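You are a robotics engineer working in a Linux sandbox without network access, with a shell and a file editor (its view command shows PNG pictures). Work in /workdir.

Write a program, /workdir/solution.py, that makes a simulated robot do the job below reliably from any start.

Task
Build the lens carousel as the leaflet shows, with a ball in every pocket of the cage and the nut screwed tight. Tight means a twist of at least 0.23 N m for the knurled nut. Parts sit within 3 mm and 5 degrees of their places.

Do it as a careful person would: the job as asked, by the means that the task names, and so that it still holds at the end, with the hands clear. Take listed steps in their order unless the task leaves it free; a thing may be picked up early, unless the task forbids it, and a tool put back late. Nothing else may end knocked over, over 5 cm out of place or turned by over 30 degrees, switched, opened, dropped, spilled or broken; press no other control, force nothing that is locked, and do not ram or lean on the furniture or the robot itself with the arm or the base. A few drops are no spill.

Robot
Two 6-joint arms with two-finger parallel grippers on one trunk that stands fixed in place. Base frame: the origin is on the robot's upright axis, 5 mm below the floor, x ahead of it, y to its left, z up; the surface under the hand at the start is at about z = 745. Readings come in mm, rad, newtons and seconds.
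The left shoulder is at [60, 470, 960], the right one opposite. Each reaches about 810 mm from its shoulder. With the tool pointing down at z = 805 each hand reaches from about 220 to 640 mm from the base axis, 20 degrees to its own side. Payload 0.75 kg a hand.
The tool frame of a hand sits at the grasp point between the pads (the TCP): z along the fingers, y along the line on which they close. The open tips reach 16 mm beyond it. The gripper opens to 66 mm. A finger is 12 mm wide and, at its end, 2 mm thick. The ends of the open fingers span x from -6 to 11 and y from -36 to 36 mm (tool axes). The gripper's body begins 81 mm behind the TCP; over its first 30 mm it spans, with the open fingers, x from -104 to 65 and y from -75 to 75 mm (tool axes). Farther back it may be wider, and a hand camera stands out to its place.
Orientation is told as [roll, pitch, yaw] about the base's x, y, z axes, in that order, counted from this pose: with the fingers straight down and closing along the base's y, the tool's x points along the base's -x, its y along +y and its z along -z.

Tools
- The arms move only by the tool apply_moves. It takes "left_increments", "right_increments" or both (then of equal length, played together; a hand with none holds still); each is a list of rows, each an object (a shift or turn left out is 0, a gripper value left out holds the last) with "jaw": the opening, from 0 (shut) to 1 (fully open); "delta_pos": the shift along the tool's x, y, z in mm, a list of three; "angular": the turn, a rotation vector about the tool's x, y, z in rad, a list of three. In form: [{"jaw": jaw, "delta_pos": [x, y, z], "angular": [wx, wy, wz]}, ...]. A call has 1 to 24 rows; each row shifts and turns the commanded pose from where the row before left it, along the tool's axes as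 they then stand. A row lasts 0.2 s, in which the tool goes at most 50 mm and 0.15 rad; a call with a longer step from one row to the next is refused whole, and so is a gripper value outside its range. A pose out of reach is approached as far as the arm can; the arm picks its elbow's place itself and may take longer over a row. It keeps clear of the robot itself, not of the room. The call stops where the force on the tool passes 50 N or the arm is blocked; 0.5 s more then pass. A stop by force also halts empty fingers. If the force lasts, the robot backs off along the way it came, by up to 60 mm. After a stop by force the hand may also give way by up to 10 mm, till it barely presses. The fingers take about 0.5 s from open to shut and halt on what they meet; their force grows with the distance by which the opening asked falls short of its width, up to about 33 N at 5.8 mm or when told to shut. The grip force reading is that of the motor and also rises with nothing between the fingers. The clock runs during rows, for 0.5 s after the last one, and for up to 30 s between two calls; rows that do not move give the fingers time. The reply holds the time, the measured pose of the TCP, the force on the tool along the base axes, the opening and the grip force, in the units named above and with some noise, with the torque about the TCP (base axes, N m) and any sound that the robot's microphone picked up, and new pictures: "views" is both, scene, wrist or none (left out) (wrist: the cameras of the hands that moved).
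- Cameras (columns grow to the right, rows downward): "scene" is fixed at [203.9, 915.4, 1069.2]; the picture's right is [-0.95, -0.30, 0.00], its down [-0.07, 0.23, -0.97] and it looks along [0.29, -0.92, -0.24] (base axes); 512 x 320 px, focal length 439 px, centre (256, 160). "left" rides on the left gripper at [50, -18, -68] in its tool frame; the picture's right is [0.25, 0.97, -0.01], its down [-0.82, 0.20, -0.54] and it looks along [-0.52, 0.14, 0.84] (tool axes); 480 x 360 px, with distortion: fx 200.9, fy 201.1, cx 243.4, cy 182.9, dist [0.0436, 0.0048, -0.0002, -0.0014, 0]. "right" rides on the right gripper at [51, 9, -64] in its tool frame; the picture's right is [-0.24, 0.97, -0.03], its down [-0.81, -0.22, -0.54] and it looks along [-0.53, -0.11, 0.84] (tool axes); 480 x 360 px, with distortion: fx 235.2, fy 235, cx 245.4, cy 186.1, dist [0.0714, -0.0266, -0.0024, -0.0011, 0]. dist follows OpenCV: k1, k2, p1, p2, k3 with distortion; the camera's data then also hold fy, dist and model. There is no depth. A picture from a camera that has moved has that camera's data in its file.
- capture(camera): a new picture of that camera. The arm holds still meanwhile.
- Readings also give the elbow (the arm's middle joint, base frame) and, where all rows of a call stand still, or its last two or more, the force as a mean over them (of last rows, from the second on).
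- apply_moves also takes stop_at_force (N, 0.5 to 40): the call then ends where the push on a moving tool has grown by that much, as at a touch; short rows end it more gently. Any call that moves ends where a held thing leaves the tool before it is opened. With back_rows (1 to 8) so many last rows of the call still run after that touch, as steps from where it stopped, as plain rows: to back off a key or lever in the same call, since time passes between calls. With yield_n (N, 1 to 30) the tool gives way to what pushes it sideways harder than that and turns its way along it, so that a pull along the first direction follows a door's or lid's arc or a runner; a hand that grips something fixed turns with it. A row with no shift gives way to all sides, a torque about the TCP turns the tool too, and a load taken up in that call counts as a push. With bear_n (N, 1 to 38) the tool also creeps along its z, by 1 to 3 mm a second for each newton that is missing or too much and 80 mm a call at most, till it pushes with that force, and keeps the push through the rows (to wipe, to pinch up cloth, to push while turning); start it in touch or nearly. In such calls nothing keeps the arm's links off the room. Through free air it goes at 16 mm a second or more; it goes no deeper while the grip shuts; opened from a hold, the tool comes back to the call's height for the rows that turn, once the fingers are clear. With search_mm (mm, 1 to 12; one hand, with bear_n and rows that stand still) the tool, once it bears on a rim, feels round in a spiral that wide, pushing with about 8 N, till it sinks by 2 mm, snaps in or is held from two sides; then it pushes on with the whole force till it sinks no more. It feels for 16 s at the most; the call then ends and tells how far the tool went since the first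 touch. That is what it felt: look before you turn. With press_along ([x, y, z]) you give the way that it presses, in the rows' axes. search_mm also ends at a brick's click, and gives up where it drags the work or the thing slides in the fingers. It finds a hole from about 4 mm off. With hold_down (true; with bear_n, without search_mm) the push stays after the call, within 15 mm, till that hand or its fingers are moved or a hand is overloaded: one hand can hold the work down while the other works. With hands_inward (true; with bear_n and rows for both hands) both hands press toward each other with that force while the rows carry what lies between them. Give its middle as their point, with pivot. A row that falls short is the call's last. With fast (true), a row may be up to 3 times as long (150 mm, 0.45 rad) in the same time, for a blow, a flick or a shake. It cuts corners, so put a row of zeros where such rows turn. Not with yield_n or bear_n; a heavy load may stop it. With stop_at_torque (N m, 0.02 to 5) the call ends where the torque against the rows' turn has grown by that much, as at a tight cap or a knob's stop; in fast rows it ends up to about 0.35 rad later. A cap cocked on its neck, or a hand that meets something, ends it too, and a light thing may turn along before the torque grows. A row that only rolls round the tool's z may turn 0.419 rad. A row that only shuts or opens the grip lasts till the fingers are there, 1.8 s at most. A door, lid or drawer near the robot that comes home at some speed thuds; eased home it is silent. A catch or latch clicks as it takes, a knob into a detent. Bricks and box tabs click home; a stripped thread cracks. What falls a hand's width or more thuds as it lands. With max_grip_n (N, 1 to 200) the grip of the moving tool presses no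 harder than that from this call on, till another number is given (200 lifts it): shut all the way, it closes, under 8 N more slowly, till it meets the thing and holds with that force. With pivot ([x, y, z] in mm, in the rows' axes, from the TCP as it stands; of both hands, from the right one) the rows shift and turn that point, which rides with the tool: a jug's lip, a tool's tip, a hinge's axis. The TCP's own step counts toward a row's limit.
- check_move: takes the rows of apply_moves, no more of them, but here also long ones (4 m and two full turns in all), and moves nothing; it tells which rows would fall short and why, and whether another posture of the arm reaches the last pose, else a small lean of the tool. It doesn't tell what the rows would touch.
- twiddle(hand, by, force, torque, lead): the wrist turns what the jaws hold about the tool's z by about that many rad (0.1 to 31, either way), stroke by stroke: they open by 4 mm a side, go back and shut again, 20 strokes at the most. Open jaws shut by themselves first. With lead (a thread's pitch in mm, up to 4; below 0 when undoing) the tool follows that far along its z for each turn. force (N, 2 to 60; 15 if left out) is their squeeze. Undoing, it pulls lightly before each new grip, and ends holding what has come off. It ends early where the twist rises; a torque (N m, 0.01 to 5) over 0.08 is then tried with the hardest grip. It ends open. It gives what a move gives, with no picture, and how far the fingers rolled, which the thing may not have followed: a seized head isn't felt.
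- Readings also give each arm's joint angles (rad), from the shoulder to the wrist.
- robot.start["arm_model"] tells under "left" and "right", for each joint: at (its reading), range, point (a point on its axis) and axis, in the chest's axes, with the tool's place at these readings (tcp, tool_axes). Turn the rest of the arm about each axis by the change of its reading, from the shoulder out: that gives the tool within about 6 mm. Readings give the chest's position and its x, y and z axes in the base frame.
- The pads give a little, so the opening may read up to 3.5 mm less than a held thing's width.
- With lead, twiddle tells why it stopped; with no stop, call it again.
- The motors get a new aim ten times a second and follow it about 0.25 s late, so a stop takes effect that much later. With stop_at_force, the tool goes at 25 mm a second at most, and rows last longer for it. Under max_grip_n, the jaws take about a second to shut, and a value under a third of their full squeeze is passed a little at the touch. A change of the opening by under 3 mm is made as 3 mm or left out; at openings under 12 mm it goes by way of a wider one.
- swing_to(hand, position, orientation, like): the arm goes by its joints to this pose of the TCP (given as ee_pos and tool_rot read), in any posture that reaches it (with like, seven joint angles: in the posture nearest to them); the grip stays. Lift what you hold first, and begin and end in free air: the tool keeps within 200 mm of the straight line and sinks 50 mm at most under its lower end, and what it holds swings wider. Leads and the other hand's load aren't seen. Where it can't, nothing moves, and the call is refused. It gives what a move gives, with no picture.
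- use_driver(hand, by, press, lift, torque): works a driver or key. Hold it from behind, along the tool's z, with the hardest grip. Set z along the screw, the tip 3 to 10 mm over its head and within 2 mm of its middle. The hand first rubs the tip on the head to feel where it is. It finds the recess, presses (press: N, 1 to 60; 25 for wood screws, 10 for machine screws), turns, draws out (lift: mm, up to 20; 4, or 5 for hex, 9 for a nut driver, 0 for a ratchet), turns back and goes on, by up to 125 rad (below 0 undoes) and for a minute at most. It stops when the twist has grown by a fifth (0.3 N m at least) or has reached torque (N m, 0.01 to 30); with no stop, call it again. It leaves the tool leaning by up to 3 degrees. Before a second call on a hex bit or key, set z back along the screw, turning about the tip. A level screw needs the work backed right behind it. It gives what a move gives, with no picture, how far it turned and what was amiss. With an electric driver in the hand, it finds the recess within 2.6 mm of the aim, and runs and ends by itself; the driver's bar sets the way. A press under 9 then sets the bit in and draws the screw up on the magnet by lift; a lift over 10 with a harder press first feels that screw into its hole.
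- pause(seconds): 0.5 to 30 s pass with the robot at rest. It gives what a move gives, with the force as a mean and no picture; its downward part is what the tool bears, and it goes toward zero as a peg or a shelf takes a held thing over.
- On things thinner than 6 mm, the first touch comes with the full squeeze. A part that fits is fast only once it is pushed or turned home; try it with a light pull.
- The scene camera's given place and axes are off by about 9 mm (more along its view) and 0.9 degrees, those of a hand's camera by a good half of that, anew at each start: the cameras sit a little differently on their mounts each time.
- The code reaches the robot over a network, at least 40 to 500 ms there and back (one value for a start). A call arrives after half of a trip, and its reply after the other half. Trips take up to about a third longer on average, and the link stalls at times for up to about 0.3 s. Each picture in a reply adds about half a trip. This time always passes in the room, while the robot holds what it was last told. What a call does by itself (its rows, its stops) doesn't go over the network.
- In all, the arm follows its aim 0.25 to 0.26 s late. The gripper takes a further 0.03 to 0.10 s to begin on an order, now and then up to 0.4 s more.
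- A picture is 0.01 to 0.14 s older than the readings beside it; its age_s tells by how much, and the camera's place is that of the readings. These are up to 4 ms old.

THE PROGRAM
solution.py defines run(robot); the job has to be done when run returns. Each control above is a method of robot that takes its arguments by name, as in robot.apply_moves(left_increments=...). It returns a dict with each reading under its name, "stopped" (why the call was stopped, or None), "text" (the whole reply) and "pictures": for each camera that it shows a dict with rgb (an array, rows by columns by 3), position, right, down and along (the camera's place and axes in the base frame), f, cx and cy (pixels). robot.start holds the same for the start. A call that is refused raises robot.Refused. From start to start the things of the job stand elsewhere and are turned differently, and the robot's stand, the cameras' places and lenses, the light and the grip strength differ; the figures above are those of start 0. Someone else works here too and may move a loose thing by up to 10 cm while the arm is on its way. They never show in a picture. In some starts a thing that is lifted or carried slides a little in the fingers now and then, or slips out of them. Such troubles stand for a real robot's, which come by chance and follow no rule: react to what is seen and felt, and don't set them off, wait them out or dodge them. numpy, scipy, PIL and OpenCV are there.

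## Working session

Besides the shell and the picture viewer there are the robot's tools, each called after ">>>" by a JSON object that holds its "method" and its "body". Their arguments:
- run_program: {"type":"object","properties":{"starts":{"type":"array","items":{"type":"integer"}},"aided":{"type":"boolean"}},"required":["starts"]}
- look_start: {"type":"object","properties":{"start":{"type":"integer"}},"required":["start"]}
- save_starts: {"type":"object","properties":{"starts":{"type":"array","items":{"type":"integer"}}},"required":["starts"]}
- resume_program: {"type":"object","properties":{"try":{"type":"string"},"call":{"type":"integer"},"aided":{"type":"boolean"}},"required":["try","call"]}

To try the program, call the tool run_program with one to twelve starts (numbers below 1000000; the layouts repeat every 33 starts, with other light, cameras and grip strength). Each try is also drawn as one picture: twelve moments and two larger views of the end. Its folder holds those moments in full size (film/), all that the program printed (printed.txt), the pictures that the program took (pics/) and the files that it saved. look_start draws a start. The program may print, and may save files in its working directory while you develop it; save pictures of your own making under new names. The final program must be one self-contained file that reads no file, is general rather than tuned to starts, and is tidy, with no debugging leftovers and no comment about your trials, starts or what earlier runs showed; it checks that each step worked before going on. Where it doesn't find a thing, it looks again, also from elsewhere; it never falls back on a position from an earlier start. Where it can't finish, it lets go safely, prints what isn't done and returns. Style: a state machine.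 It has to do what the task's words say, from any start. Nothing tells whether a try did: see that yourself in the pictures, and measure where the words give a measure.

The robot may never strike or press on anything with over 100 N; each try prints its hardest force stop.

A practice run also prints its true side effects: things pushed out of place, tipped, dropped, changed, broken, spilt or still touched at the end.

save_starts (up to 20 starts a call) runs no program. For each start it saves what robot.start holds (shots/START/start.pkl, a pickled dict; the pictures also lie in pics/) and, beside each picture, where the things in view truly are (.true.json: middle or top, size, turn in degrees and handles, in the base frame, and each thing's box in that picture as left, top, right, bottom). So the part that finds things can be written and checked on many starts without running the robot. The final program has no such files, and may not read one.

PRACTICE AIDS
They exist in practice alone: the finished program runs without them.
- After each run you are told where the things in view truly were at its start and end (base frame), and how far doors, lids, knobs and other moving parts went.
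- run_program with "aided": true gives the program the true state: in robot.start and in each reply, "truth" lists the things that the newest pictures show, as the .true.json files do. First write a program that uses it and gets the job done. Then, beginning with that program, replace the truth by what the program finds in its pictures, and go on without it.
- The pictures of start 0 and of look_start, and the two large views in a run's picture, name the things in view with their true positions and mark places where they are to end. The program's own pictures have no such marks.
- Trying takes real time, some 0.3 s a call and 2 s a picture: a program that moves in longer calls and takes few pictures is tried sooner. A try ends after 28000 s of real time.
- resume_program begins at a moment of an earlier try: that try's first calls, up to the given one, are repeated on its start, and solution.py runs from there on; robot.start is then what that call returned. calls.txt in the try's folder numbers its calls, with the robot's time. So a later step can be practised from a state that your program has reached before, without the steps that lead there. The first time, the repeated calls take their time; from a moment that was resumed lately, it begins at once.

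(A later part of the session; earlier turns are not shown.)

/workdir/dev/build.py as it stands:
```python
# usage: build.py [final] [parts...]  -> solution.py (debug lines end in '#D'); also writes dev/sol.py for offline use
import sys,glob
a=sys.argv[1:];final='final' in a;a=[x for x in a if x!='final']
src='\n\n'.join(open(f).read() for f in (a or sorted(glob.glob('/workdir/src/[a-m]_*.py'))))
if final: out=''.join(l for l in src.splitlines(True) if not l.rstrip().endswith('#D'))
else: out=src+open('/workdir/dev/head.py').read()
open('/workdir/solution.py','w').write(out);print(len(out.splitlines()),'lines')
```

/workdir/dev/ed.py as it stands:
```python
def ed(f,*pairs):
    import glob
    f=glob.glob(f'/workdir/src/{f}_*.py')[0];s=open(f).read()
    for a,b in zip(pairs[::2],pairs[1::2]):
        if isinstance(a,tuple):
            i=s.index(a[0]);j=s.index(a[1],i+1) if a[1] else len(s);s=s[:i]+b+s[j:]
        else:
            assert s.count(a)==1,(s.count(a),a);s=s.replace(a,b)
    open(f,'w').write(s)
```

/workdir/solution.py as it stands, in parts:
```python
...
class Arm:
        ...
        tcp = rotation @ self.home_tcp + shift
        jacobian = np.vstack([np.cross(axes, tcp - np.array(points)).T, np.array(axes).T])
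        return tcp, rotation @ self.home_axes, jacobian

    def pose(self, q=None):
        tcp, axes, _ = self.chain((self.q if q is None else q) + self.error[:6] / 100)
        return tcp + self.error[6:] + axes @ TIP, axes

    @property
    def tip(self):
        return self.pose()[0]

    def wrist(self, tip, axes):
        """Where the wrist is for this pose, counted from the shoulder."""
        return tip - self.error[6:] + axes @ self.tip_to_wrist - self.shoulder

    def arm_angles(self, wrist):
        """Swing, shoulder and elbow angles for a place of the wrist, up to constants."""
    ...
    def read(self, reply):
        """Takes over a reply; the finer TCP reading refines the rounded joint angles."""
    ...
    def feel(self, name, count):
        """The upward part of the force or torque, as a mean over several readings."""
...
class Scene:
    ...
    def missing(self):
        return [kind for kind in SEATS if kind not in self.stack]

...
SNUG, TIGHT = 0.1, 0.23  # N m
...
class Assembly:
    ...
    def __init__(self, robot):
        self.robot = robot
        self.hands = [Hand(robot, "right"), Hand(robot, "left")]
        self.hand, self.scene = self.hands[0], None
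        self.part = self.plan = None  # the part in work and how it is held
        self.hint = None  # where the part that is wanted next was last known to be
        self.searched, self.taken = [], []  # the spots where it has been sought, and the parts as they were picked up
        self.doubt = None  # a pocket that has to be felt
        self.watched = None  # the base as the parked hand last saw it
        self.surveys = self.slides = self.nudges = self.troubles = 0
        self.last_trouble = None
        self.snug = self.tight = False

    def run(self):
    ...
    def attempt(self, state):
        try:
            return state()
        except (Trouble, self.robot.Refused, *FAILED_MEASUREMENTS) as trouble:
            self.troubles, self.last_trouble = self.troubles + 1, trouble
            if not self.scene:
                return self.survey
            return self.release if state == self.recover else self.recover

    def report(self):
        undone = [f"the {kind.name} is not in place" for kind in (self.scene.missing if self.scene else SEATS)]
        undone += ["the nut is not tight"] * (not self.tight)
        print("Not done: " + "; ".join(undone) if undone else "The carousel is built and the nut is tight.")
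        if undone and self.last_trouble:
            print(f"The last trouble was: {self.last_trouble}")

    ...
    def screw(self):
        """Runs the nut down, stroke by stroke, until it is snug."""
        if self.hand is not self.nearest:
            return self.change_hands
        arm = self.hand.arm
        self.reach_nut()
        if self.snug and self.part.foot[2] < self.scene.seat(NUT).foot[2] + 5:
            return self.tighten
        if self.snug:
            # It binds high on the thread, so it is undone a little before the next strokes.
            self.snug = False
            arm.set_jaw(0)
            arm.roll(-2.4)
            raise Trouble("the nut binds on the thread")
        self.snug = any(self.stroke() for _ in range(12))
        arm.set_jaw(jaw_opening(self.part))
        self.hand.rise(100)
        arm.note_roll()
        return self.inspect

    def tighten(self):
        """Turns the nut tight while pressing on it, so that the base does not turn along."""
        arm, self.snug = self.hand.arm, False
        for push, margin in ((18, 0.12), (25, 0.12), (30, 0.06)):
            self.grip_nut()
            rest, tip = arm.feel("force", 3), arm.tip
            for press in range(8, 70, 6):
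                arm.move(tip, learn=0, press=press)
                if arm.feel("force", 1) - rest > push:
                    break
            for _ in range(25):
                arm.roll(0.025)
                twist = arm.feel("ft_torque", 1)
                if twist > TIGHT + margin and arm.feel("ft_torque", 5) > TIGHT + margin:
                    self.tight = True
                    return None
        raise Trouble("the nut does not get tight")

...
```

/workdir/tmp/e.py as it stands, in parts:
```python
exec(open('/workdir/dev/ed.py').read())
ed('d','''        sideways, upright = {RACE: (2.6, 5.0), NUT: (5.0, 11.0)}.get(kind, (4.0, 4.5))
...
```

View /workdir/tmp/m.png

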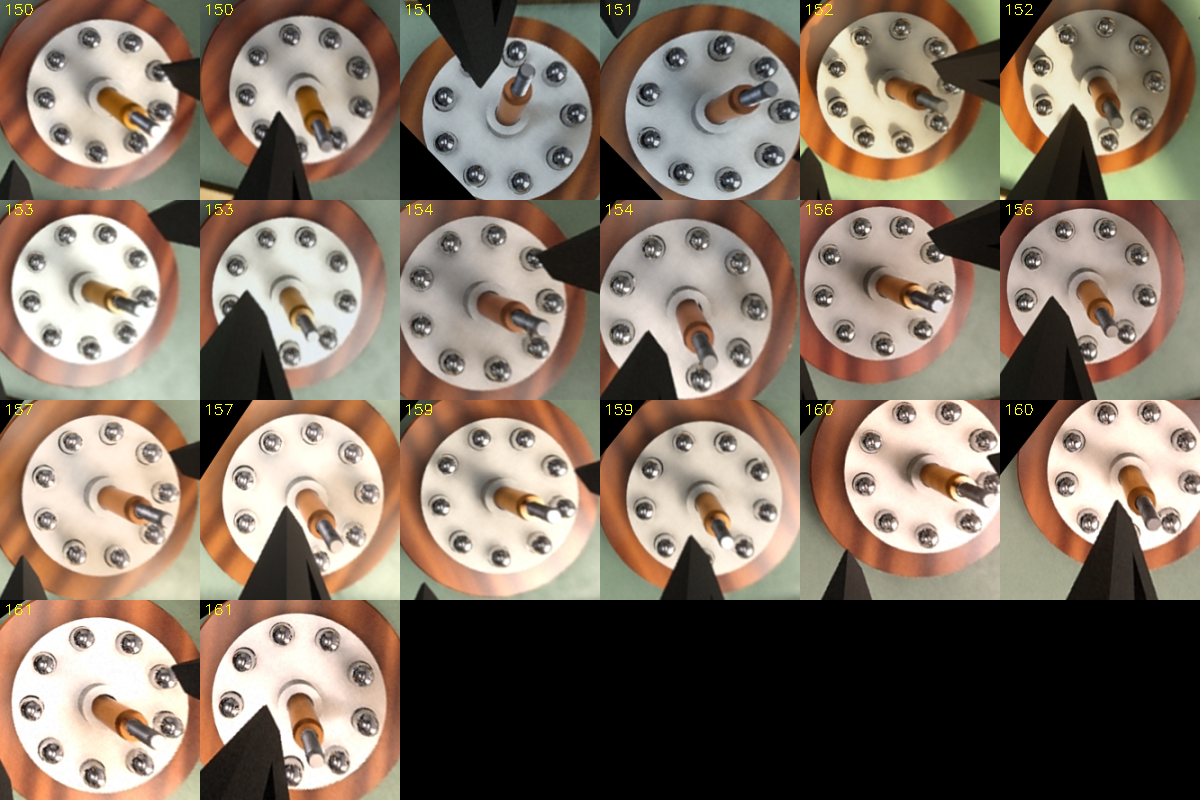

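```bash
cd /workdir && python - <<'E'
exec(open('/workdir/dev/ed.py').read())
ed('f',
'''        self.last_trouble = None
        self.snug = self.tight = False
''','''        self.snug = False
        self.twist = None  # that the nut has held, once it is tight
''',
'''            self.troubles, self.last_trouble = self.troubles + 1, trouble
''','''            self.troubles += 1
            work = self.scene.missing[0].name if self.scene and self.scene.missing else "carousel"
            print(f"Setback with the {work} in {state.__name__}: {trouble}")
''',
('''        undone += ["the nut is not tight"]''','''    @property
    def other'''),
'''        undone += ["the nut is not tight"] * (self.twist is None)
        if undone:
            print("Not done: " + "; ".join(undone))
        else:
            print(f"The carousel is built and the nut is tightened to {self.twist:.2f} N m.")

''',
'''                if twist > TIGHT + margin and arm.feel("ft_torque", 5) > TIGHT + margin:
                    self.tight = True
''','''                if twist > TIGHT + margin and (held := arm.feel("ft_torque", 5)) > TIGHT + margin:
                    self.twist = held
''')
E
grep -n "self.tight\b\|last_trouble" src/[a-m]_*.py; python dev/build.py final && python dev/lint.py; awk 'length>120' solution.py | wc -l; python -c "import ast;ast.parse(open('solution.py').read())"; python --version; sed -n '/    def run(self)/,/def other/p' solution.py
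```

```text
2039 lines
undefined set()
0
Python 3.13.15
    def run(self):
        state, steps = self.survey, 0
        while state and self.troubles < MOST_TROUBLES and steps < MOST_STEPS:
            state, steps = self.attempt(state), steps + 1
        if self.scene:
            if self.attempt(self.recover) == self.release:
                self.attempt(self.release)
            for hand in self.hands:
                self.attempt(hand.park)
        self.report()

    def attempt(self, state):
        try:
            return state()
        except (Trouble, self.robot.Refused, *FAILED_MEASUREMENTS) as trouble:
            self.troubles += 1
            work = self.scene.missing[0].name if self.scene and self.scene.missing else "carousel"
            print(f"Setback with the {work} in {state.__name__}: {trouble}")
            if not self.scene:
                return self.survey
            return self.release if state == self.recover else self.recover

    def report(self):
        undone = [f"the {kind.name} is not in place" for kind in (self.scene.missing if self.scene else SEATS)]
        undone += ["the nut is not tight"] * (self.twist is None)
        if undone:
            print("Not done: " + "; ".join(undone))
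        else:
            print(f"The carousel is built and the nut is tightened to {self.twist:.2f} N m.")

    @property
    def other(self):
```

>>> {"method": "run_program", "body": {"starts": [162,164,165,166,167,168,169,170,171,172]}}

```text
start 162: the program ran to its end; ended at 929 s after 707 calls; force stops 0; side effects: none; picture: runs/041_start162/film.png
truly, at the start (base frame, mm): spindle base middle [526.0, -12.0, 786.0], turned -81.0 degrees; grooved race middle [502.0, -184.0, 765.0], turned 99.0 degrees; bronze bush middle [432.0, -258.0, 775.0], turned -6.0 degrees; ball cage middle [550.0, -366.0, 761.0], turned 158.0 degrees; steel ball middle [464.0, 172.0, 762.0], turned 22.0 degrees; steel ball middle [323.0, 317.0, 766.0], turned -91.0 degrees; steel ball middle [303.0, 273.0, 762.0], turned 21.0 degrees; steel ball middle [332.0, 243.0, 762.0], turned 17.0 degrees; steel ball middle [351.0, 166.0, 762.0], turned 45.0 degrees; steel ball middle [313.0, 138.0, 762.0], turned 59.0 degrees; steel ball middle [429.0, 146.0, 762.0], turned -38.0 degrees; steel ball middle [568.0, 182.0, 754.0], turned 118.0 degrees; steel ball middle [551.0, 237.0, 762.0], turned 88.0 degrees; thrust disc middle [373.0, -196.0, 760.0], turned -82.0 degrees; acacia platter middle [451.0, 276.0, 767.0], turned 15.0 degrees; brass washer middle [420.0, -357.0, 763.0], turned -79.0 degrees
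truly, at the end (base frame, mm): spindle base middle [411.0, -39.0, 786.0], turned -107.0 degrees; grooved race middle [411.0, -39.0, 765.0], turned 85.0 degrees; bronze bush middle [411.0, -39.0, 788.0], turned 25.0 degrees; acacia platter middle [411.0, -39.0, 796.0], turned -7.0 degrees; brass washer middle [411.0, -39.0, 810.0], turned -47.0 degrees; knurled nut middle [411.0, -39.0, 819.0], turned 153.0 degrees; platter board middle [427.0, 257.0, 754.0], turned -91.0 degrees; bearing board middle [444.0, -254.0, 757.0], turned -83.0 degrees
Setback with the race in fetch_base: stopped in row 10 (right hand): the held thing left the tool; the commanded pose is now the measured one
The carousel is built and the nut is tightened to 0.36 N m.

start 164: the program ran to its end; ended at 949 s after 758 calls; force stops 0; side effects: none; picture: runs/041_start164/film.png
truly, at the start (base frame, mm): spindle base middle [405.0, 28.0, 770.0], turned -106.0 degrees; grooved race middle [425.0, -154.0, 750.0], turned 59.0 degrees; bronze bush middle [274.0, -331.0, 760.0], turned 73.0 degrees; ball cage middle [393.0, -339.0, 746.0], turned -170.0 degrees; steel ball middle [336.0, 482.0, 748.0], turned 106.0 degrees; steel ball middle [331.0, 400.0, 748.0], turned 53.0 degrees; steel ball middle [318.0, 338.0, 748.0], turned -19.0 degrees; steel ball middle [294.0, 342.0, 752.0], turned -109.0 degrees; steel ball middle [329.0, 439.0, 748.0], turned -25.0 degrees; steel ball middle [302.0, 277.0, 748.0], turned -59.0 degrees; steel ball middle [430.0, 237.0, 748.0], turned 67.0 degrees; steel ball middle [429.0, 172.0, 739.0], turned -3.0 degrees; steel ball middle [545.0, 214.0, 739.0], turned -31.0 degrees; thrust disc middle [302.0, -146.0, 745.0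], turned -67.0 degrees; acacia platter middle [429.0, 346.0, 752.0], turned -88.0 degrees; brass washer middle [319.0, -309.0, 748.0], turned -76.0 degrees
truly, at the end (base frame, mm): spindle base middle [394.0, 24.0, 770.0], turned -115.0 degrees; grooved race middle [394.0, 24.0, 750.0], turned 32.0 degrees; acacia platter middle [394.0, 24.0, 780.0], turned -132.0 degrees; brass washer middle [394.0, 24.0, 795.0], turned -86.0 degrees; knurled nut middle [394.0, 24.0, 803.0], turned -59.0 degrees; platter board middle [400.0, 338.0, 740.0], turned -110.0 degrees; bearing board middle [361.0, -213.0, 742.0], turned -93.0 degrees
The carousel is built and the nut is tightened to 0.36 N m.

start 165: the program ran to its end; ended at 1377 s after 1066 calls; force stops 0; side effects: none; picture: runs/041_start165/film.png
truly, at the start (base frame, mm): spindle base middle [466.0, 14.0, 787.0], turned 78.0 degrees; grooved race middle [473.0, -181.0, 765.0], turned 76.0 degrees; bronze bush middle [389.0, -264.0, 776.0], turned 3.0 degrees; ball cage middle [518.0, -336.0, 761.0], turned 92.0 degrees; steel ball middle [322.0, 413.0, 767.0], turned -89.0 degrees; steel ball middle [565.0, 304.0, 762.0], turned 21.0 degrees; steel ball middle [325.0, 321.0, 767.0], turned -89.0 degrees; steel ball middle [396.0, 219.0, 762.0], turned 49.0 degrees; steel ball middle [344.0, 364.0, 762.0], turned 147.0 degrees; steel ball middle [554.0, 218.0, 762.0], turned -106.0 degrees; steel ball middle [507.0, 152.0, 753.0], turned 156.0 degrees; steel ball middle [560.0, 181.0, 762.0], turned 85.0 degrees; steel ball middle [332.0, 177.0, 762.0], turned 140.0 degrees; thrust disc middle [343.0, -159.0, 760.0], turned -17.0 degrees; acacia platter middle [460.0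, 331.0, 767.0], turned -177.0 degrees; brass washer middle [344.0, -336.0, 763.0], turned 97.0 degrees
truly, at the end (base frame, mm): spindle base middle [404.0, 44.0, 787.0], turned 73.0 degrees; grooved race middle [404.0, 45.0, 765.0], turned 134.0 degrees; thrust disc middle [318.0, -28.0, 761.0], turned 26.0 degrees; acacia platter middle [403.0, 45.0, 795.0], turned 140.0 degrees; brass washer middle [403.0, 45.0, 813.0], turned 63.0 degrees; knurled nut middle [404.0, 44.0, 822.0], turned 68.0 degrees; platter board middle [436.0, 309.0, 754.0], turned -88.0 degrees; bearing board middle [398.0, -238.0, 757.0], turned -98.0 degrees
Setback with the disc in thread_on: stopped in row 9 (right hand): the held thing left the tool; the commanded pose is now the measured one
Setback with the disc in thread_on: the left hand is held up
The carousel is built and the nut is tightened to 0.37 N m.

start 166: the program ran to its end; ended at 1189 s after 712 calls; force stops 0; side effects: none; picture: runs/041_start166/film.png
truly, at the start (base frame, mm): spindle base middle [432.0, 71.0, 788.0], turned -33.0 degrees; grooved race middle [464.0, -134.0, 765.0], turned -96.0 degrees; bronze bush middle [280.0, -207.0, 776.0], turned -78.0 degrees; ball cage middle [318.0, -122.0, 760.0], turned -76.0 degrees; steel ball middle [333.0, 395.0, 762.0], turned -166.0 degrees; steel ball middle [481.0, 252.0, 762.0], turned 3.0 degrees; steel ball middle [568.0, 295.0, 762.0], turned 49.0 degrees; steel ball middle [359.0, 330.0, 762.0], turned 54.0 degrees; steel ball middle [323.0, 296.0, 762.0], turned 21.0 degrees; steel ball middle [374.0, 249.0, 762.0], turned -4.0 degrees; steel ball middle [546.0, 262.0, 762.0], turned 95.0 degrees; steel ball middle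 [537.0, 224.0, 762.0], turned -75.0 degrees; steel ball middle [449.0, 251.0, 762.0], turned -176.0 degrees; thrust disc middle [449.0, -287.0, 759.0], turned -112.0 degrees; acacia platter middle [463.0, 365.0, 767.0], turned -147.0 degrees; brass washer middle [329.0, -312.0, 762.0], turned -96.0 degrees
truly, at the end (base frame, mm): spindle base middle [425.0, 78.0, 788.0], turned -43.0 degrees; grooved race middle [425.0, 78.0, 765.0], turned -64.0 degrees; ball cage middle [426.0, 78.0, 775.0], turned -65.0 degrees; acacia platter middle [425.0, 78.0, 799.0], turned 170.0 degrees; brass washer middle [425.0, 78.0, 816.0], turned -156.0 degrees; knurled nut middle [425.0, 78.0, 827.0], turned -17.0 degrees; platter board middle [433.0, 346.0, 752.0], turned -99.0 degrees; bearing board middle [383.0, -202.0, 756.0], turned -95.0 degrees
Setback with the washer in take: the washer is not in the fingers
The carousel is built and the nut is tightened to 0.36 N m.

start 167: the program ran to its end; ended at 1154 s after 763 calls; force stops 0; side effects: none; picture: runs/041_start167/film.png
truly, at the start (base frame, mm): spindle base middle [482.0, 102.0, 776.0], turned -79.0 degrees; grooved race middle [471.0, -108.0, 752.0], turned -93.0 degrees; bronze bush middle [363.0, -235.0, 764.0], turned -111.0 degrees; ball cage middle [471.0, -255.0, 748.0], turned 144.0 degrees; steel ball middle [342.0, 468.0, 749.0], turned -117.0 degrees; steel ball middle [478.0, 256.0, 749.0], turned -35.0 degrees; steel ball middle [601.0, 266.0, 740.0], turned -150.0 degrees; steel ball middle [579.0, 372.0, 749.0], turned -147.0 degrees; steel ball middle [306.0, 271.0, 749.0], turned -160.0 degrees; steel ball middle [334.0, 224.0, 749.0], turned -90.0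 degrees; steel ball middle [573.0, 278.0, 749.0], turned -98.0 degrees; steel ball middle [419.0, 252.0, 749.0], turned 154.0 degrees; steel ball middle [385.0, 252.0, 749.0], turned 51.0 degrees; thrust disc middle [324.0, -107.0, 747.0], turned -175.0 degrees; acacia platter middle [473.0, 382.0, 754.0], turned -89.0 degrees; brass washer middle [357.0, -294.0, 750.0], turned 62.0 degrees
truly, at the end (base frame, mm): spindle base middle [344.0, 72.0, 776.0], turned -73.0 degrees; grooved race middle [345.0, 71.0, 753.0], turned -118.0 degrees; ball cage middle [344.0, 72.0, 763.0], turned 178.0 degrees; acacia platter middle [344.0, 73.0, 787.0], turned -126.0 degrees; brass washer middle [344.0, 72.0, 804.0], turned 83.0 degrees; knurled nut middle [344.0, 72.0, 814.0], turned 78.0 degrees; platter board middle [445.0, 359.0, 740.0], turned -89.0 degrees; bearing board middle [397.0, -181.0, 743.0], turned -89.0 degrees
The carousel is built and the nut is tightened to 0.40 N m.

start 168: the program ran to its end; ended at 1095 s after 692 calls; force stops 0; side effects: none; picture: runs/041_start168/film.png
truly, at the start (base frame, mm): spindle base middle [491.0, -1.0, 792.0], turned -42.0 degrees; grooved race middle [503.0, -212.0, 769.0], turned 113.0 degrees; bronze bush middle [288.0, -279.0, 781.0], turned 93.0 degrees; ball cage middle [553.0, -420.0, 765.0], turned -12.0 degrees; steel ball middle [352.0, 418.0, 766.0], turned 60.0 degrees; steel ball middle [386.0, 341.0, 766.0], turned -50.0 degrees; steel ball middle [367.0, 288.0, 766.0], turned 128.0 degrees; steel ball middle [320.0, 172.0, 766.0], turned 137.0 degrees; steel ball middle [365.0, 260.0, 766.0], turned -177.0 degrees; steel ball middle [382.0, 179.0, 766.0], turned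 4.0 degrees; steel ball middle [345.0, 221.0, 766.0], turned -139.0 degrees; steel ball middle [523.0, 137.0, 766.0], turned 158.0 degrees; steel ball middle [624.0, 217.0, 757.0], turned -67.0 degrees; thrust disc middle [363.0, -194.0, 764.0], turned 7.0 degrees; acacia platter middle [491.0, 286.0, 771.0], turned -90.0 degrees; brass washer middle [377.0, -380.0, 767.0], turned -75.0 degrees
truly, at the end (base frame, mm): spindle base middle [376.0, 39.0, 792.0], turned -61.0 degrees; grooved race middle [375.0, 38.0, 769.0], turned -175.0 degrees; acacia platter middle [376.0, 39.0, 803.0], turned -122.0 degrees; brass washer middle [375.0, 39.0, 820.0], turned -67.0 degrees; knurled nut middle [376.0, 39.0, 830.0], turned 54.0 degrees; bearing board middle [426.0, -275.0, 760.0], turned -95.0 degrees; platter board middle [461.0, 268.0, 757.0], turned -98.0 degrees
The carousel is built and the nut is tightened to 0.38 N m.

start 169: the program ran to its end; ended at 913 s after 706 calls; force stops 0; side effects: none; picture: runs/041_start169/film.png
truly, at the start (base frame, mm): spindle base middle [428.0, -30.0, 782.0], turned -87.0 degrees; grooved race middle [438.0, -224.0, 760.0], turned 79.0 degrees; bronze bush middle [307.0, -267.0, 771.0], turned 121.0 degrees; ball cage middle [422.0, -400.0, 756.0], turned 171.0 degrees; steel ball middle [398.0, 155.0, 758.0], turned 91.0 degrees; steel ball middle [562.0, 79.0, 758.0], turned -178.0 degrees; steel ball middle [360.0, 240.0, 758.0], turned 33.0 degrees; steel ball middle [591.0, 200.0, 758.0], turned 92.0 degrees; steel ball middle [342.0, 135.0, 758.0], turned -36.0 degrees; steel ball middle [428.0, 121.0, 763.0], turned -21.0 degrees; steel ball middle [374.0, 314.0, 762.0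], turned -175.0 degrees; steel ball middle [431.0, 222.0, 758.0], turned -41.0 degrees; steel ball middle [364.0, 205.0, 758.0], turned 61.0 degrees; thrust disc middle [317.0, -166.0, 755.0], turned 32.0 degrees; acacia platter middle [549.0, 339.0, 762.0], turned 133.0 degrees; brass washer middle [269.0, -334.0, 758.0], turned -103.0 degrees
truly, at the end (base frame, mm): spindle base middle [362.0, 14.0, 782.0], turned -85.0 degrees; grooved race middle [362.0, 14.0, 760.0], turned 136.0 degrees; acacia platter middle [363.0, 14.0, 792.0], turned 90.0 degrees; brass washer middle [362.0, 14.0, 808.0], turned -91.0 degrees; knurled nut middle [362.0, 14.0, 817.0], turned -39.0 degrees; bearing board middle [347.0, -258.0, 752.0], turned -115.0 degrees; platter board middle [468.0, 231.0, 749.0], turned -102.0 degrees
The carousel is built and the nut is tightened to 0.38 N m.

start 170: the program ran to its end; ended at 1044 s after 686 calls; force stops 0; side effects: none; picture: runs/041_start170/film.png
truly, at the start (base frame, mm): spindle base middle [420.0, 128.0, 784.0], turned -75.0 degrees; grooved race middle [507.0, -56.0, 762.0], turned 76.0 degrees; bronze bush middle [300.0, -242.0, 764.0], turned 152.0 degrees; ball cage middle [518.0, -193.0, 758.0], turned -152.0 degrees; steel ball middle [295.0, 497.0, 759.0], turned 140.0 degrees; steel ball middle [259.0, 453.0, 759.0], turned 65.0 degrees; steel ball middle [299.0, 387.0, 759.0], turned -18.0 degrees; steel ball middle [315.0, 362.0, 759.0], turned -86.0 degrees; steel ball middle [294.0, 293.0, 759.0], turned 155.0 degrees; steel ball middle [527.0, 395.0, 759.0], turned 115.0 degrees; steel ball middle [509.0, 330.0, 759.0], turned -49.0 degrees; steel ball middle [419.0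, 243.0, 750.0], turned -100.0 degrees; thrust disc middle [372.0, -62.0, 757.0], turned -84.0 degrees; acacia platter middle [413.0, 422.0, 764.0], turned -4.0 degrees; brass washer middle [412.0, -235.0, 760.0], turned -102.0 degrees; knurled nut middle [360.0, -248.0, 759.0], turned -1.0 degrees
truly, at the end (base frame, mm): spindle base middle [367.0, 108.0, 784.0], turned -47.0 degrees; grooved race middle [367.0, 108.0, 762.0], turned 73.0 degrees; ball cage middle [367.0, 109.0, 772.0], turned -121.0 degrees; acacia platter middle [367.0, 108.0, 795.0], turned -48.0 degrees; brass washer middle [367.0, 108.0, 810.0], turned -133.0 degrees; knurled nut middle [367.0, 108.0, 820.0], turned -56.0 degrees; platter board middle [388.0, 399.0, 751.0], turned -85.0 degrees
The carousel is built and the nut is tightened to 0.39 N m.

start 171: the program ran to its end; ended at 970 s after 696 calls; force stops 0; side effects: none; picture: runs/041_start171/film.png
truly, at the start (base frame, mm): spindle base middle [450.0, 158.0, 774.0], turned -90.0 degrees; grooved race middle [494.0, -42.0, 753.0], turned -95.0 degrees; bronze bush middle [309.0, -179.0, 764.0], turned 125.0 degrees; ball cage middle [539.0, -235.0, 749.0], turned -18.0 degrees; steel ball middle [317.0, 513.0, 750.0], turned 149.0 degrees; steel ball middle [347.0, 363.0, 750.0], turned -108.0 degrees; steel ball middle [311.0, 409.0, 750.0], turned 111.0 degrees; steel ball middle [329.0, 383.0, 750.0], turned -2.0 degrees; steel ball middle [338.0, 326.0, 750.0], turned -92.0 degrees; steel ball middle [370.0, 300.0, 750.0], turned -105.0 degrees; steel ball middle [494.0, 345.0, 750.0], turned -21.0 degrees; steel ball middle [453.0, 345.0, 750.0], turned -23.0 degrees; steel ball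 middle [580.0, 411.0, 742.0], turned 21.0 degrees; thrust disc middle [362.0, -35.0, 748.0], turned 62.0 degrees; acacia platter middle [443.0, 461.0, 755.0], turned -49.0 degrees; brass washer middle [385.0, -204.0, 751.0], turned -72.0 degrees
truly, at the end (base frame, mm): spindle base middle [319.0, 132.0, 774.0], turned -90.0 degrees; grooved race middle [320.0, 132.0, 753.0], turned -52.0 degrees; ball cage middle [320.0, 133.0, 762.0], turned 22.0 degrees; acacia platter middle [319.0, 132.0, 784.0], turned -99.0 degrees; brass washer middle [319.0, 132.0, 799.0], turned -83.0 degrees; knurled nut middle [319.0, 132.0, 809.0], turned -170.0 degrees; platter board middle [421.0, 437.0, 742.0], turned -83.0 degrees
The carousel is built and the nut is tightened to 0.37 N m.

start 172: the program ran to its end; ended at 966 s after 745 calls; force stops 0; side effects: none; picture: runs/041_start172/film.png
truly, at the start (base frame, mm): spindle base middle [419.0, 118.0, 787.0], turned -99.0 degrees; grooved race middle [471.0, -68.0, 765.0], turned -88.0 degrees; bronze bush middle [328.0, -205.0, 776.0], turned 110.0 degrees; ball cage middle [579.0, -258.0, 760.0], turned -2.0 degrees; steel ball middle [383.0, 496.0, 762.0], turned 109.0 degrees; steel ball middle [553.0, 335.0, 762.0], turned -115.0 degrees; steel ball middle [323.0, 441.0, 762.0], turned 2.0 degrees; steel ball middle [339.0, 363.0, 762.0], turned 141.0 degrees; steel ball middle [304.0, 305.0, 762.0], turned 54.0 degrees; steel ball middle [371.0, 285.0, 762.0], turned -19.0 degrees; steel ball middle [487.0, 280.0, 762.0], turned -142.0 degrees; steel ball middle [437.0, 251.0, 762.0], turned -7.0 degrees; steel ball middle [547.0, 282.0, 762.0], turned 104.0 degrees; thrust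 disc middle [340.0, -113.0, 759.0], turned 123.0 degrees; acacia platter middle [451.0, 407.0, 767.0], turned -64.0 degrees; brass washer middle [425.0, -277.0, 762.0], turned -67.0 degrees
truly, at the end (base frame, mm): spindle base middle [358.0, 80.0, 787.0], turned -95.0 degrees; grooved race middle [358.0, 81.0, 765.0], turned -37.0 degrees; ball cage middle [358.0, 80.0, 775.0], turned 36.0 degrees; acacia platter middle [358.0, 80.0, 798.0], turned -108.0 degrees; brass washer middle [358.0, 80.0, 815.0], turned -99.0 degrees; knurled nut middle [358.0, 80.0, 825.0], turned -66.0 degrees; platter board middle [423.0, 387.0, 753.0], turned -97.0 degrees; bearing board middle [428.0, -161.0, 756.0], turned -72.0 degrees
The carousel is built and the nut is tightened to 0.36 N m.
```

```bash
cd /workdir && ls runs/041_start165 | head; ls runs/041_start165/pics | wc -l; cat runs/041_start165/printed.txt; wc -l src/*.py; cat src/d_scene.py
```

```text
calls.txt
film
film.png
pics
printed.txt
solution.py
464
Setback with the disc in thread_on: stopped in row 9 (right hand): the held thing left the tool; the commanded pose is now the measured one
Setback with the disc in thread_on: the left hand is held up
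The carousel is built and the nut is tightened to 0.37 N m.
   331 src/a_arm.py
   212 src/b_cam.py
   442 src/c_parts.py
   265 src/d_scene.py
   270 src/e_hand.py
   542 src/f_job.py
    28 src/x_body.py
    21 src/x_drop.py
     5 src/x_k.py
    10 src/x_survey.py
  2126 total
# ---------------------------------------------------------------- the table

# The order of assembly, and the height of each part's foot over the table once it is seated.
SEATS = {RACE: 16.0, BUSH: 22.0, CAGE: 22.0, BALL: 20.5, DISC: 36.5, PLATTER: 39.0, WASHER: 65.5, NUT: 68.5}
TABLE_AREA = (170, -620), (800, 740)
TABLE_HEIGHTS = np.arange(720, 770, 8)
LEAFLET_WIDTH = 415.0
PERCHES = np.array([0, 9, 16])  # heights at which things lie: the table, a board, rails or a peg
SPARKLE_LIMIT = 0.43  # between an empty pocket and a filled one
MOST_TRIES = 3  # at one place, between two surveys


def leaflet_points(spots, table, width=0.0):
    """Points wherever a leaflet of this width may be, from the spots of its print that were seen above the table."""
    spots = spots[(spots[:, 2] > table + 55) & (spots[:, 2] < table + 300) & (flat(spots) < 1000)]
    if len(spots) < 30:
        return spots
    corners = spots[np.random.default_rng(0).integers(len(spots), size=(200, 3))]
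    faces = np.cross(corners[:, 1] - corners[:, 0], corners[:, 2] - corners[:, 0]) + 1e-9
    faces /= np.linalg.norm(faces, axis=1, keepdims=True)
    inside = abs(spots @ faces.T - (corners[:, 0] * faces).sum(1)) < 4
    best = inside.sum(0).argmax()
    spots, sideways = spots[inside[:, best]], direction(bearing(faces[best]) + np.pi / 2)
    uphill, middle = np.cross(faces[best], sideways), spots.mean(0)
    if abs(uphill[2]) < 0.3:
        return spots
    extent = (spots - middle) @ sideways
    margin, heights = max(width - np.ptp(extent), 0), np.arange(0, 280, 12) + table - middle[2]
    grid = lattice(np.linspace(extent.min() - margin, extent.max() + margin, 42), heights)
    return middle + grid @ [sideways, uphill / uphill[2]]


class Scene:
    """Where things are: the base, the parts stacked on it, the loose parts and the leaflet."""

    def __init__(self, top, spots):
        guesses = top.candidates(BASE, TABLE_HEIGHTS, np.arange(0.9, 1.11, 0.02), 3)
        bases = [base for base in (confirm(guess, top.views, grow=0.03) for guess in guesses) if plausible(base)]
        if not bases:
            raise Trouble("the base is not to be seen")
        self.base = max(bases, key=lambda base: base.score)
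        self.size, self.top = self.base.size, top
        self.leaflet, self.printed = leaflet_points(spots, self.table, LEAFLET_WIDTH), leaflet_points(spots, self.table)
        self.outline = self.table_outline()
        top.planes.clear()
        self.stack, self.loose = [], []
        self.tried = []  # the parts that a hand has gone for since the last survey
        self.leeway = 5.0  # how far beyond the table's outline a part may seem to lie
        self.room = None
        self.cage_axes, self.filled = np.eye(3), np.zeros(POCKETS, bool)
        self.sparkle_limits = np.full(POCKETS, SPARKLE_LIMIT)

    @property
    def table(self):
        return self.base.foot[2]

    @property
    def missing(self):
        return [kind for kind in SEATS if kind not in self.stack]

    def seat(self, kind, height=None):
        """The part as it sits on the base, or with its foot at the given height on the spindle."""
        foot = self.base.world((SEATS[kind] if height is None else height) * UP)
        return Part(kind, foot, self.size, self.cage_axes if kind is CAGE else np.eye(3))

    def ball_seats(self):
        cage = self.seat(CAGE)
        return [self.seat(BALL).moved(at_height(middle - cage.foot, 0)) for middle in cage.world(cage.pockets())]

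    def built(self):
        balls = [ball for ball, filled in zip(self.ball_seats(), self.filled) if filled]
        return [self.base] + [self.seat(kind) for kind in self.stack if kind is not BALL] + balls

    def obstacles(self, without=None, stack=True):
        parts = self.built() * stack + [part for part in self.loose if part is not without]
        return np.vstack([self.leaflet, self.base.foot - 20 * UP] + [part.surface() for part in parts])

    def measure_stack(self, views, others=(), upright=3.0, guess=None):
        """Fits the base with all that is seated on it, also farther off where it fits badly; None if it is not seen."""
        layers = [(BASE, 0)] + [(kind, SEATS[kind]) for kind in self.stack if kind is not BALL]
        whole = Kind("stack", tuple((*tube[:2], tube[2] + z, tube[3] + z) for kind, z in layers for tube in kind.tubes),
                     tuple((radius, height + z) for kind, z in layers for radius, height in kind.rims))
        others = [*others, *(part for part in self.built() if part.kind is BALL),
                  *(part for part in self.loose if flat(part.foot - self.base.foot) < 100)]
        stack = Part(whole, self.base.foot if guess is None else at_height(guess, self.table), self.size)
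        views = best_views(stack, views)

        def near(start):
            start = snap(start, views, shifts_within(6, upright, 1.5), others)
            return fit(start, views, others, rise=upright / 3, reaches=(3, 2, 1.5))

        found = near(stack)
        if found.score < 0.55:
            found = max(found, near(snap(stack, views, shifts_within(120, 0, 2.5))), key=lambda part: part.score)
        log('  stack', found.foot, 'moved', found.foot - self.base.foot, found.score, truth('base'))  #D
        return found if found.score > 0.38 else None

    def locate_stack(self, views, others=(), upright=3.0, guess=None):
        """Notes where the base stands; False if it is not seen."""
        found = self.measure_stack(views, others, upright, guess)
        if found:
            self.base = replace(self.base, foot=found.foot)
        return bool(found)

    def seam(self, views):
        """The share of the boss's rim along which the thin, dark gap to a seated race shows."""
        radii = 33.1 + np.array([-2, -1, -0.5, 0, 0.5, 1, 2])[:, None, None]
        rings = self.base.world(radii * direction(np.arange(44) * np.pi / 22) + SEATS[BUSH] * UP)
        dark = []
        for view in views:
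            pixels = view.pixels(rings)
            brightness = view.tones(pixels)[..., 0]
            shown = sample(view.clear, pixels).all(0) & ~self.base.hides(rings[3] + UP, view.eye)
            dark += list((brightness[[0, -1]].min(0) - brightness[1:-1].min(0))[shown] > 0.03)
        log('  seam', np.mean(dark or 0), truth('race'))  #D
        return np.mean(dark or 0)

    def seated(self, kind, views):
        """The part as it is seen in its seat, or None; the nut may be anywhere on the thread."""
        if kind is RACE and self.seam(views) < 0.72:
            return None
        seat = self.seat(kind, 72 if kind is NUT else None)
        sideways, upright = (5.0, 11.0) if kind is NUT else (4.0, 4.5)
        part = snap(seat, views, shifts_within(1.5, upright, 0.75), self.built())
        if kind is CAGE:
            part = turned_to_pockets(part, views)
        part = fit(part, views, self.built(), 1, 1, 0.03 * kind.wide, reaches=(2, 1.5))
        miss = part.foot - seat.foot
        log('  seat?', kind.name, miss, np.degrees(part.tilt), part.score, colour_match(part, views, self.built()), truth(kind.name))  #D
        looks_right = part.score + 0.2 * colour_match(part, views, self.built()) > 0.58
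        return part if looks_right and np.hypot(flat(miss) / sideways, (miss[2] - 0.8) / upright) < 1 else None

    def hanging(self, kind, views):
        """The best match for a part that has got stuck on its way down to its seat."""
        heights = [SEATS[BUSH]] if kind is RACE else np.arange(BASE.height, SEATS[kind], -13)
        parts = [confirm(self.seat(kind, height), views, self.built(), 9, 9) for height in heights]
        log('  stuck?', [((p.foot - self.seat(kind).foot).round(), round(p.score, 2)) for p in parts])  #D
        return max(parts, key=lambda part: part.score)

    def find_stack(self, top):
        """Looks for the base, with all that is on it, all over the table."""
        self.top, self.leeway = top, self.leeway + 150
        kind = PLATTER if PLATTER in self.stack else replace(BASE, rims=BASE.rims[:1] * 2, colours=((72, 15, WOOD),))
        guesses = top.candidates(kind, [self.table + self.size * SEATS.get(kind, 0)], [self.size], 3)
        return any(self.locate_stack(top.views, guess=guess.foot) for guess in [self.base] + guesses)

    def read_cage(self, views, others=()):
        """Measures how the seated cage is turned; its pockets keep their numbers."""
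        cage = turned_to_pockets(self.seat(CAGE), views)
        self.cage_axes = fit(cage, views, [*others, self.seat(BUSH)], 0.5, 0.5, reaches=(3, 2)).axes

    def doubtful_pocket(self, views):
        """A pocket that does not look as filled or as empty as it is believed to be, with its sparkle, or None."""
        self.read_cage(views)
        seen = np.array([sparkle(ball, views, [self.base, self.seat(BUSH)], float(filled))
                         for ball, filled in zip(self.ball_seats(), self.filled)])
        log('  pockets', ' '.join(f'{int(100 * v)}{"*" * any(flat(np.array(t[:2]) - truth("cage")[0][:2] - (b.foot - self.base.foot)[:2]) < 7 for t in truth("l ball") if truth("cage"))}' for v, b in zip(seen, self.ball_seats())))  #D
        doubts = np.flatnonzero((seen > self.sparkle_limits) != self.filled)
        return (doubts[0], seen[doubts[0]]) if len(doubts) else None

    def note_pocket(self, index, seen, filled):
        """Takes over what was felt in a pocket that looked so; the same look raises no doubt again."""
        self.filled[index] = filled
        self.sparkle_limits[index] = min(SPARKLE_LIMIT, 0.7 * seen) if filled else max(SPARKLE_LIMIT, 1.3 * seen)

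    def find(self, kind, top, perches=PERCHES):
        """Loose parts of a kind that show in a top view, the surest first."""
        wanted = POCKETS - self.filled.sum() if kind is BALL else 1
        known = self.built() + [part for part in self.loose if part.kind is not BALL or kind is BALL]
        guesses = top.candidates(kind, self.table + self.size * perches, [self.size], 200)
        found = []
        for guess in [guess for guess in guesses if self.may_lie(guess, known)][:400 // kind.radius]:
            part = confirm(guess, top.views, self.near(guess))
            if plausible(part, 0.6 if kind is BALL else 0.85) and self.may_lie(part, known):
                found.append(part)
        found.sort(key=lambda part: -part.score)
        return [part for rank, part in enumerate(found) if self.may_lie(part, found[:rank])][:wanted]

    def may_lie(self, part, others):
        """Whether a part is in the open on the table, neither in nor under another, and not tried in vain."""
        column = part.world(np.arange(min(part.kind.height, 6), 40, 3)[:, None] * UP)
        return (self.on_table(part.foot) > -self.leeway and part.foot[0] > PLATFORM_FRONT
                and not self.screened(part.foot) and not self.pocketed(part) and self.tries(part) < MOST_TRIES
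                and all(other.distance(column).min() > 0 for other in others))

    def pocketed(self, part):
        seats = self.ball_seats() if part.kind is BALL and CAGE in self.stack else []
        return any(flat(part.foot - seat.foot) < 14 for seat in seats)

    def find_near(self, kind, views, spot):
        """Loose parts of a kind in close views of a spot, also on top of the wide parts there."""
        found = self.find(kind, TopView(views, spot - 85 - kind.radius, spot + 85 + kind.radius, 1.1))
        for shelf in self.built() + self.loose:
            if not found and shelf.kind.wide and flat(shelf.foot - spot) < 90:
                tops = (shelf.foot[2] - self.table) / self.size + np.array(shelf.kind.tubes)[:2, 3]
                found = [part for part in self.find(kind, TopView(views, shelf.foot - 110, shelf.foot + 110, 1.1), tops)
                         if shelf.distance(part.foot) < 3 + kind.radius / 3 and plausible(part)]
        return self.find_toppled(views, spot) if kind is BUSH and not found else found

    def find_toppled(self, views, spot):
        """The bush lying on its side in close views of a spot, as a list of one or none."""
        spot, known = at_height(spot, self.table), self.built() + self.loose
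        shifts = lattice(*[np.arange(-85, 86, 2.0)] * 2, np.arange(4, 32, 4.5))
        bronze = np.sum([likeness(view.tones(view.pixels(spot + shifts)), BRONZE) for view in views], 0) > 0.9
        shifts = shifts[bronze & (np.min([part.distance(spot + shifts) for part in known], 0) > 3)]
        if not len(shifts):
            return []
        guesses = [snap(toppled(spot, heading, self.size), views, shifts) for heading in np.arange(16) * np.pi / 16]
        found = [part for part in (confirm(guess, views) for guess in guesses) if self.may_lie(part, known)]
        log('  toppled?', sorted([(round(float(p.score), 2), p.middle.astype(int).tolist(), round(np.degrees(bearing(p.axes[:, 2])))) for p in found])[::-1][:3], truth('bush'))  #D
        return sorted(filter(plausible, found), key=lambda part: -part.score)[:1]

    def near(self, part):
        others = [other for other in self.built() + self.loose if other is not part]
        return [other for other in others if flat(other.foot - part.foot) < 130]

    def tries(self, part):
        return sum(other.kind is part.kind and flat(other.foot - part.foot) < 11 for other in self.tried)

    def screened(self, point):
        """Whether the point lies under or behind the leaflet, where only its print can look like a part."""
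        way = point - np.arange(0, 150, 10)[:, None] * direction(bearing(point))
        return (flat(self.printed[self.printed[:, 2] > self.table + 30, None] - way) < 9).any()

    def find_loose(self, top):
        """Looks for all parts that are still needed; one that does not show is taken to lie where it did."""
        before, self.loose, self.tried = self.loose, [], []
        for kind in sorted(self.missing, key=lambda kind: -kind.radius):
            self.loose += self.find(kind, top) or [part for part in before if part.kind is kind]
            log('  found', kind.name, [(p.foot.round().astype(int).tolist(), round(p.score, 2)) for p in self.loose if p.kind is kind])  #D
        self.room = self.free_room()
        top.planes.clear()

    def ground(self):
        """How the top view's tones differ from those of the table round the base, its edges and its coverage."""
        tones, edges, seen = self.top.plane(self.table + 2)
        return tones - np.median(sample(tones, self.top.pixels(self.base.world(circle(100, 0)[0]))), 0), edges, seen

    def table_outline(self):
        change, _, seen = self.ground()
        alike = (abs(change) < [0.7, 0.1, 0.2]).all(2) & seen
        alike = cv2.morphologyEx(alike, cv2.MORPH_OPEN, np.ones((17, 17)))
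        return (cv2.convexHull(np.argwhere(alike)) * self.top.cell + self.top.low).astype(np.float32)

    def on_table(self, point):
        """How far inside the table's edge the point lies."""
        return cv2.pointPolygonTest(self.outline, (float(point[0]), float(point[1])), True)

    def bare_spots(self, point):
        """Spots of the table with room for a small part and the fingers, the nearest to the point first."""
        spots = lattice(np.arange(395, 600, 30), np.arange(-600, 600, 30), [self.table])
        room = np.min([sample(self.room, self.top.pixels(spots)),
                       cKDTree(self.obstacles()[:, :2]).query(spots[:, :2])[0]], 0)
        return sorted(spots[room > 45], key=lambda spot: flat(spot - point))

    def free_room(self):
        """A map of how far each spot of the bare table is from its edge and from all but the base."""
        change, edges, seen = self.ground()
        grid = np.moveaxis(np.indices(seen.shape), 0, -1) * self.top.cell + self.top.low
        distance = flat(grid - self.base.foot[:2]) / self.size
        bare = (change @ [0, 1, 0.6] < 0.2) & (seen > 0) & ((np.hypot(*edges) < 0.6) | (distance < 135))
        bare = cv2.morphologyEx(bare.astype(np.uint8), cv2.MORPH_CLOSE, np.ones((2, 2))) | (distance < BASE.radius + 12)
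        for part in self.loose:
            bare &= flat(grid - part.foot[:2]) > part.kind.radius * self.size
        return self.top.cell * cv2.distanceTransform(np.pad(bare, 1), cv2.DIST_L2, 5)[1:-1, 1:-1]
```

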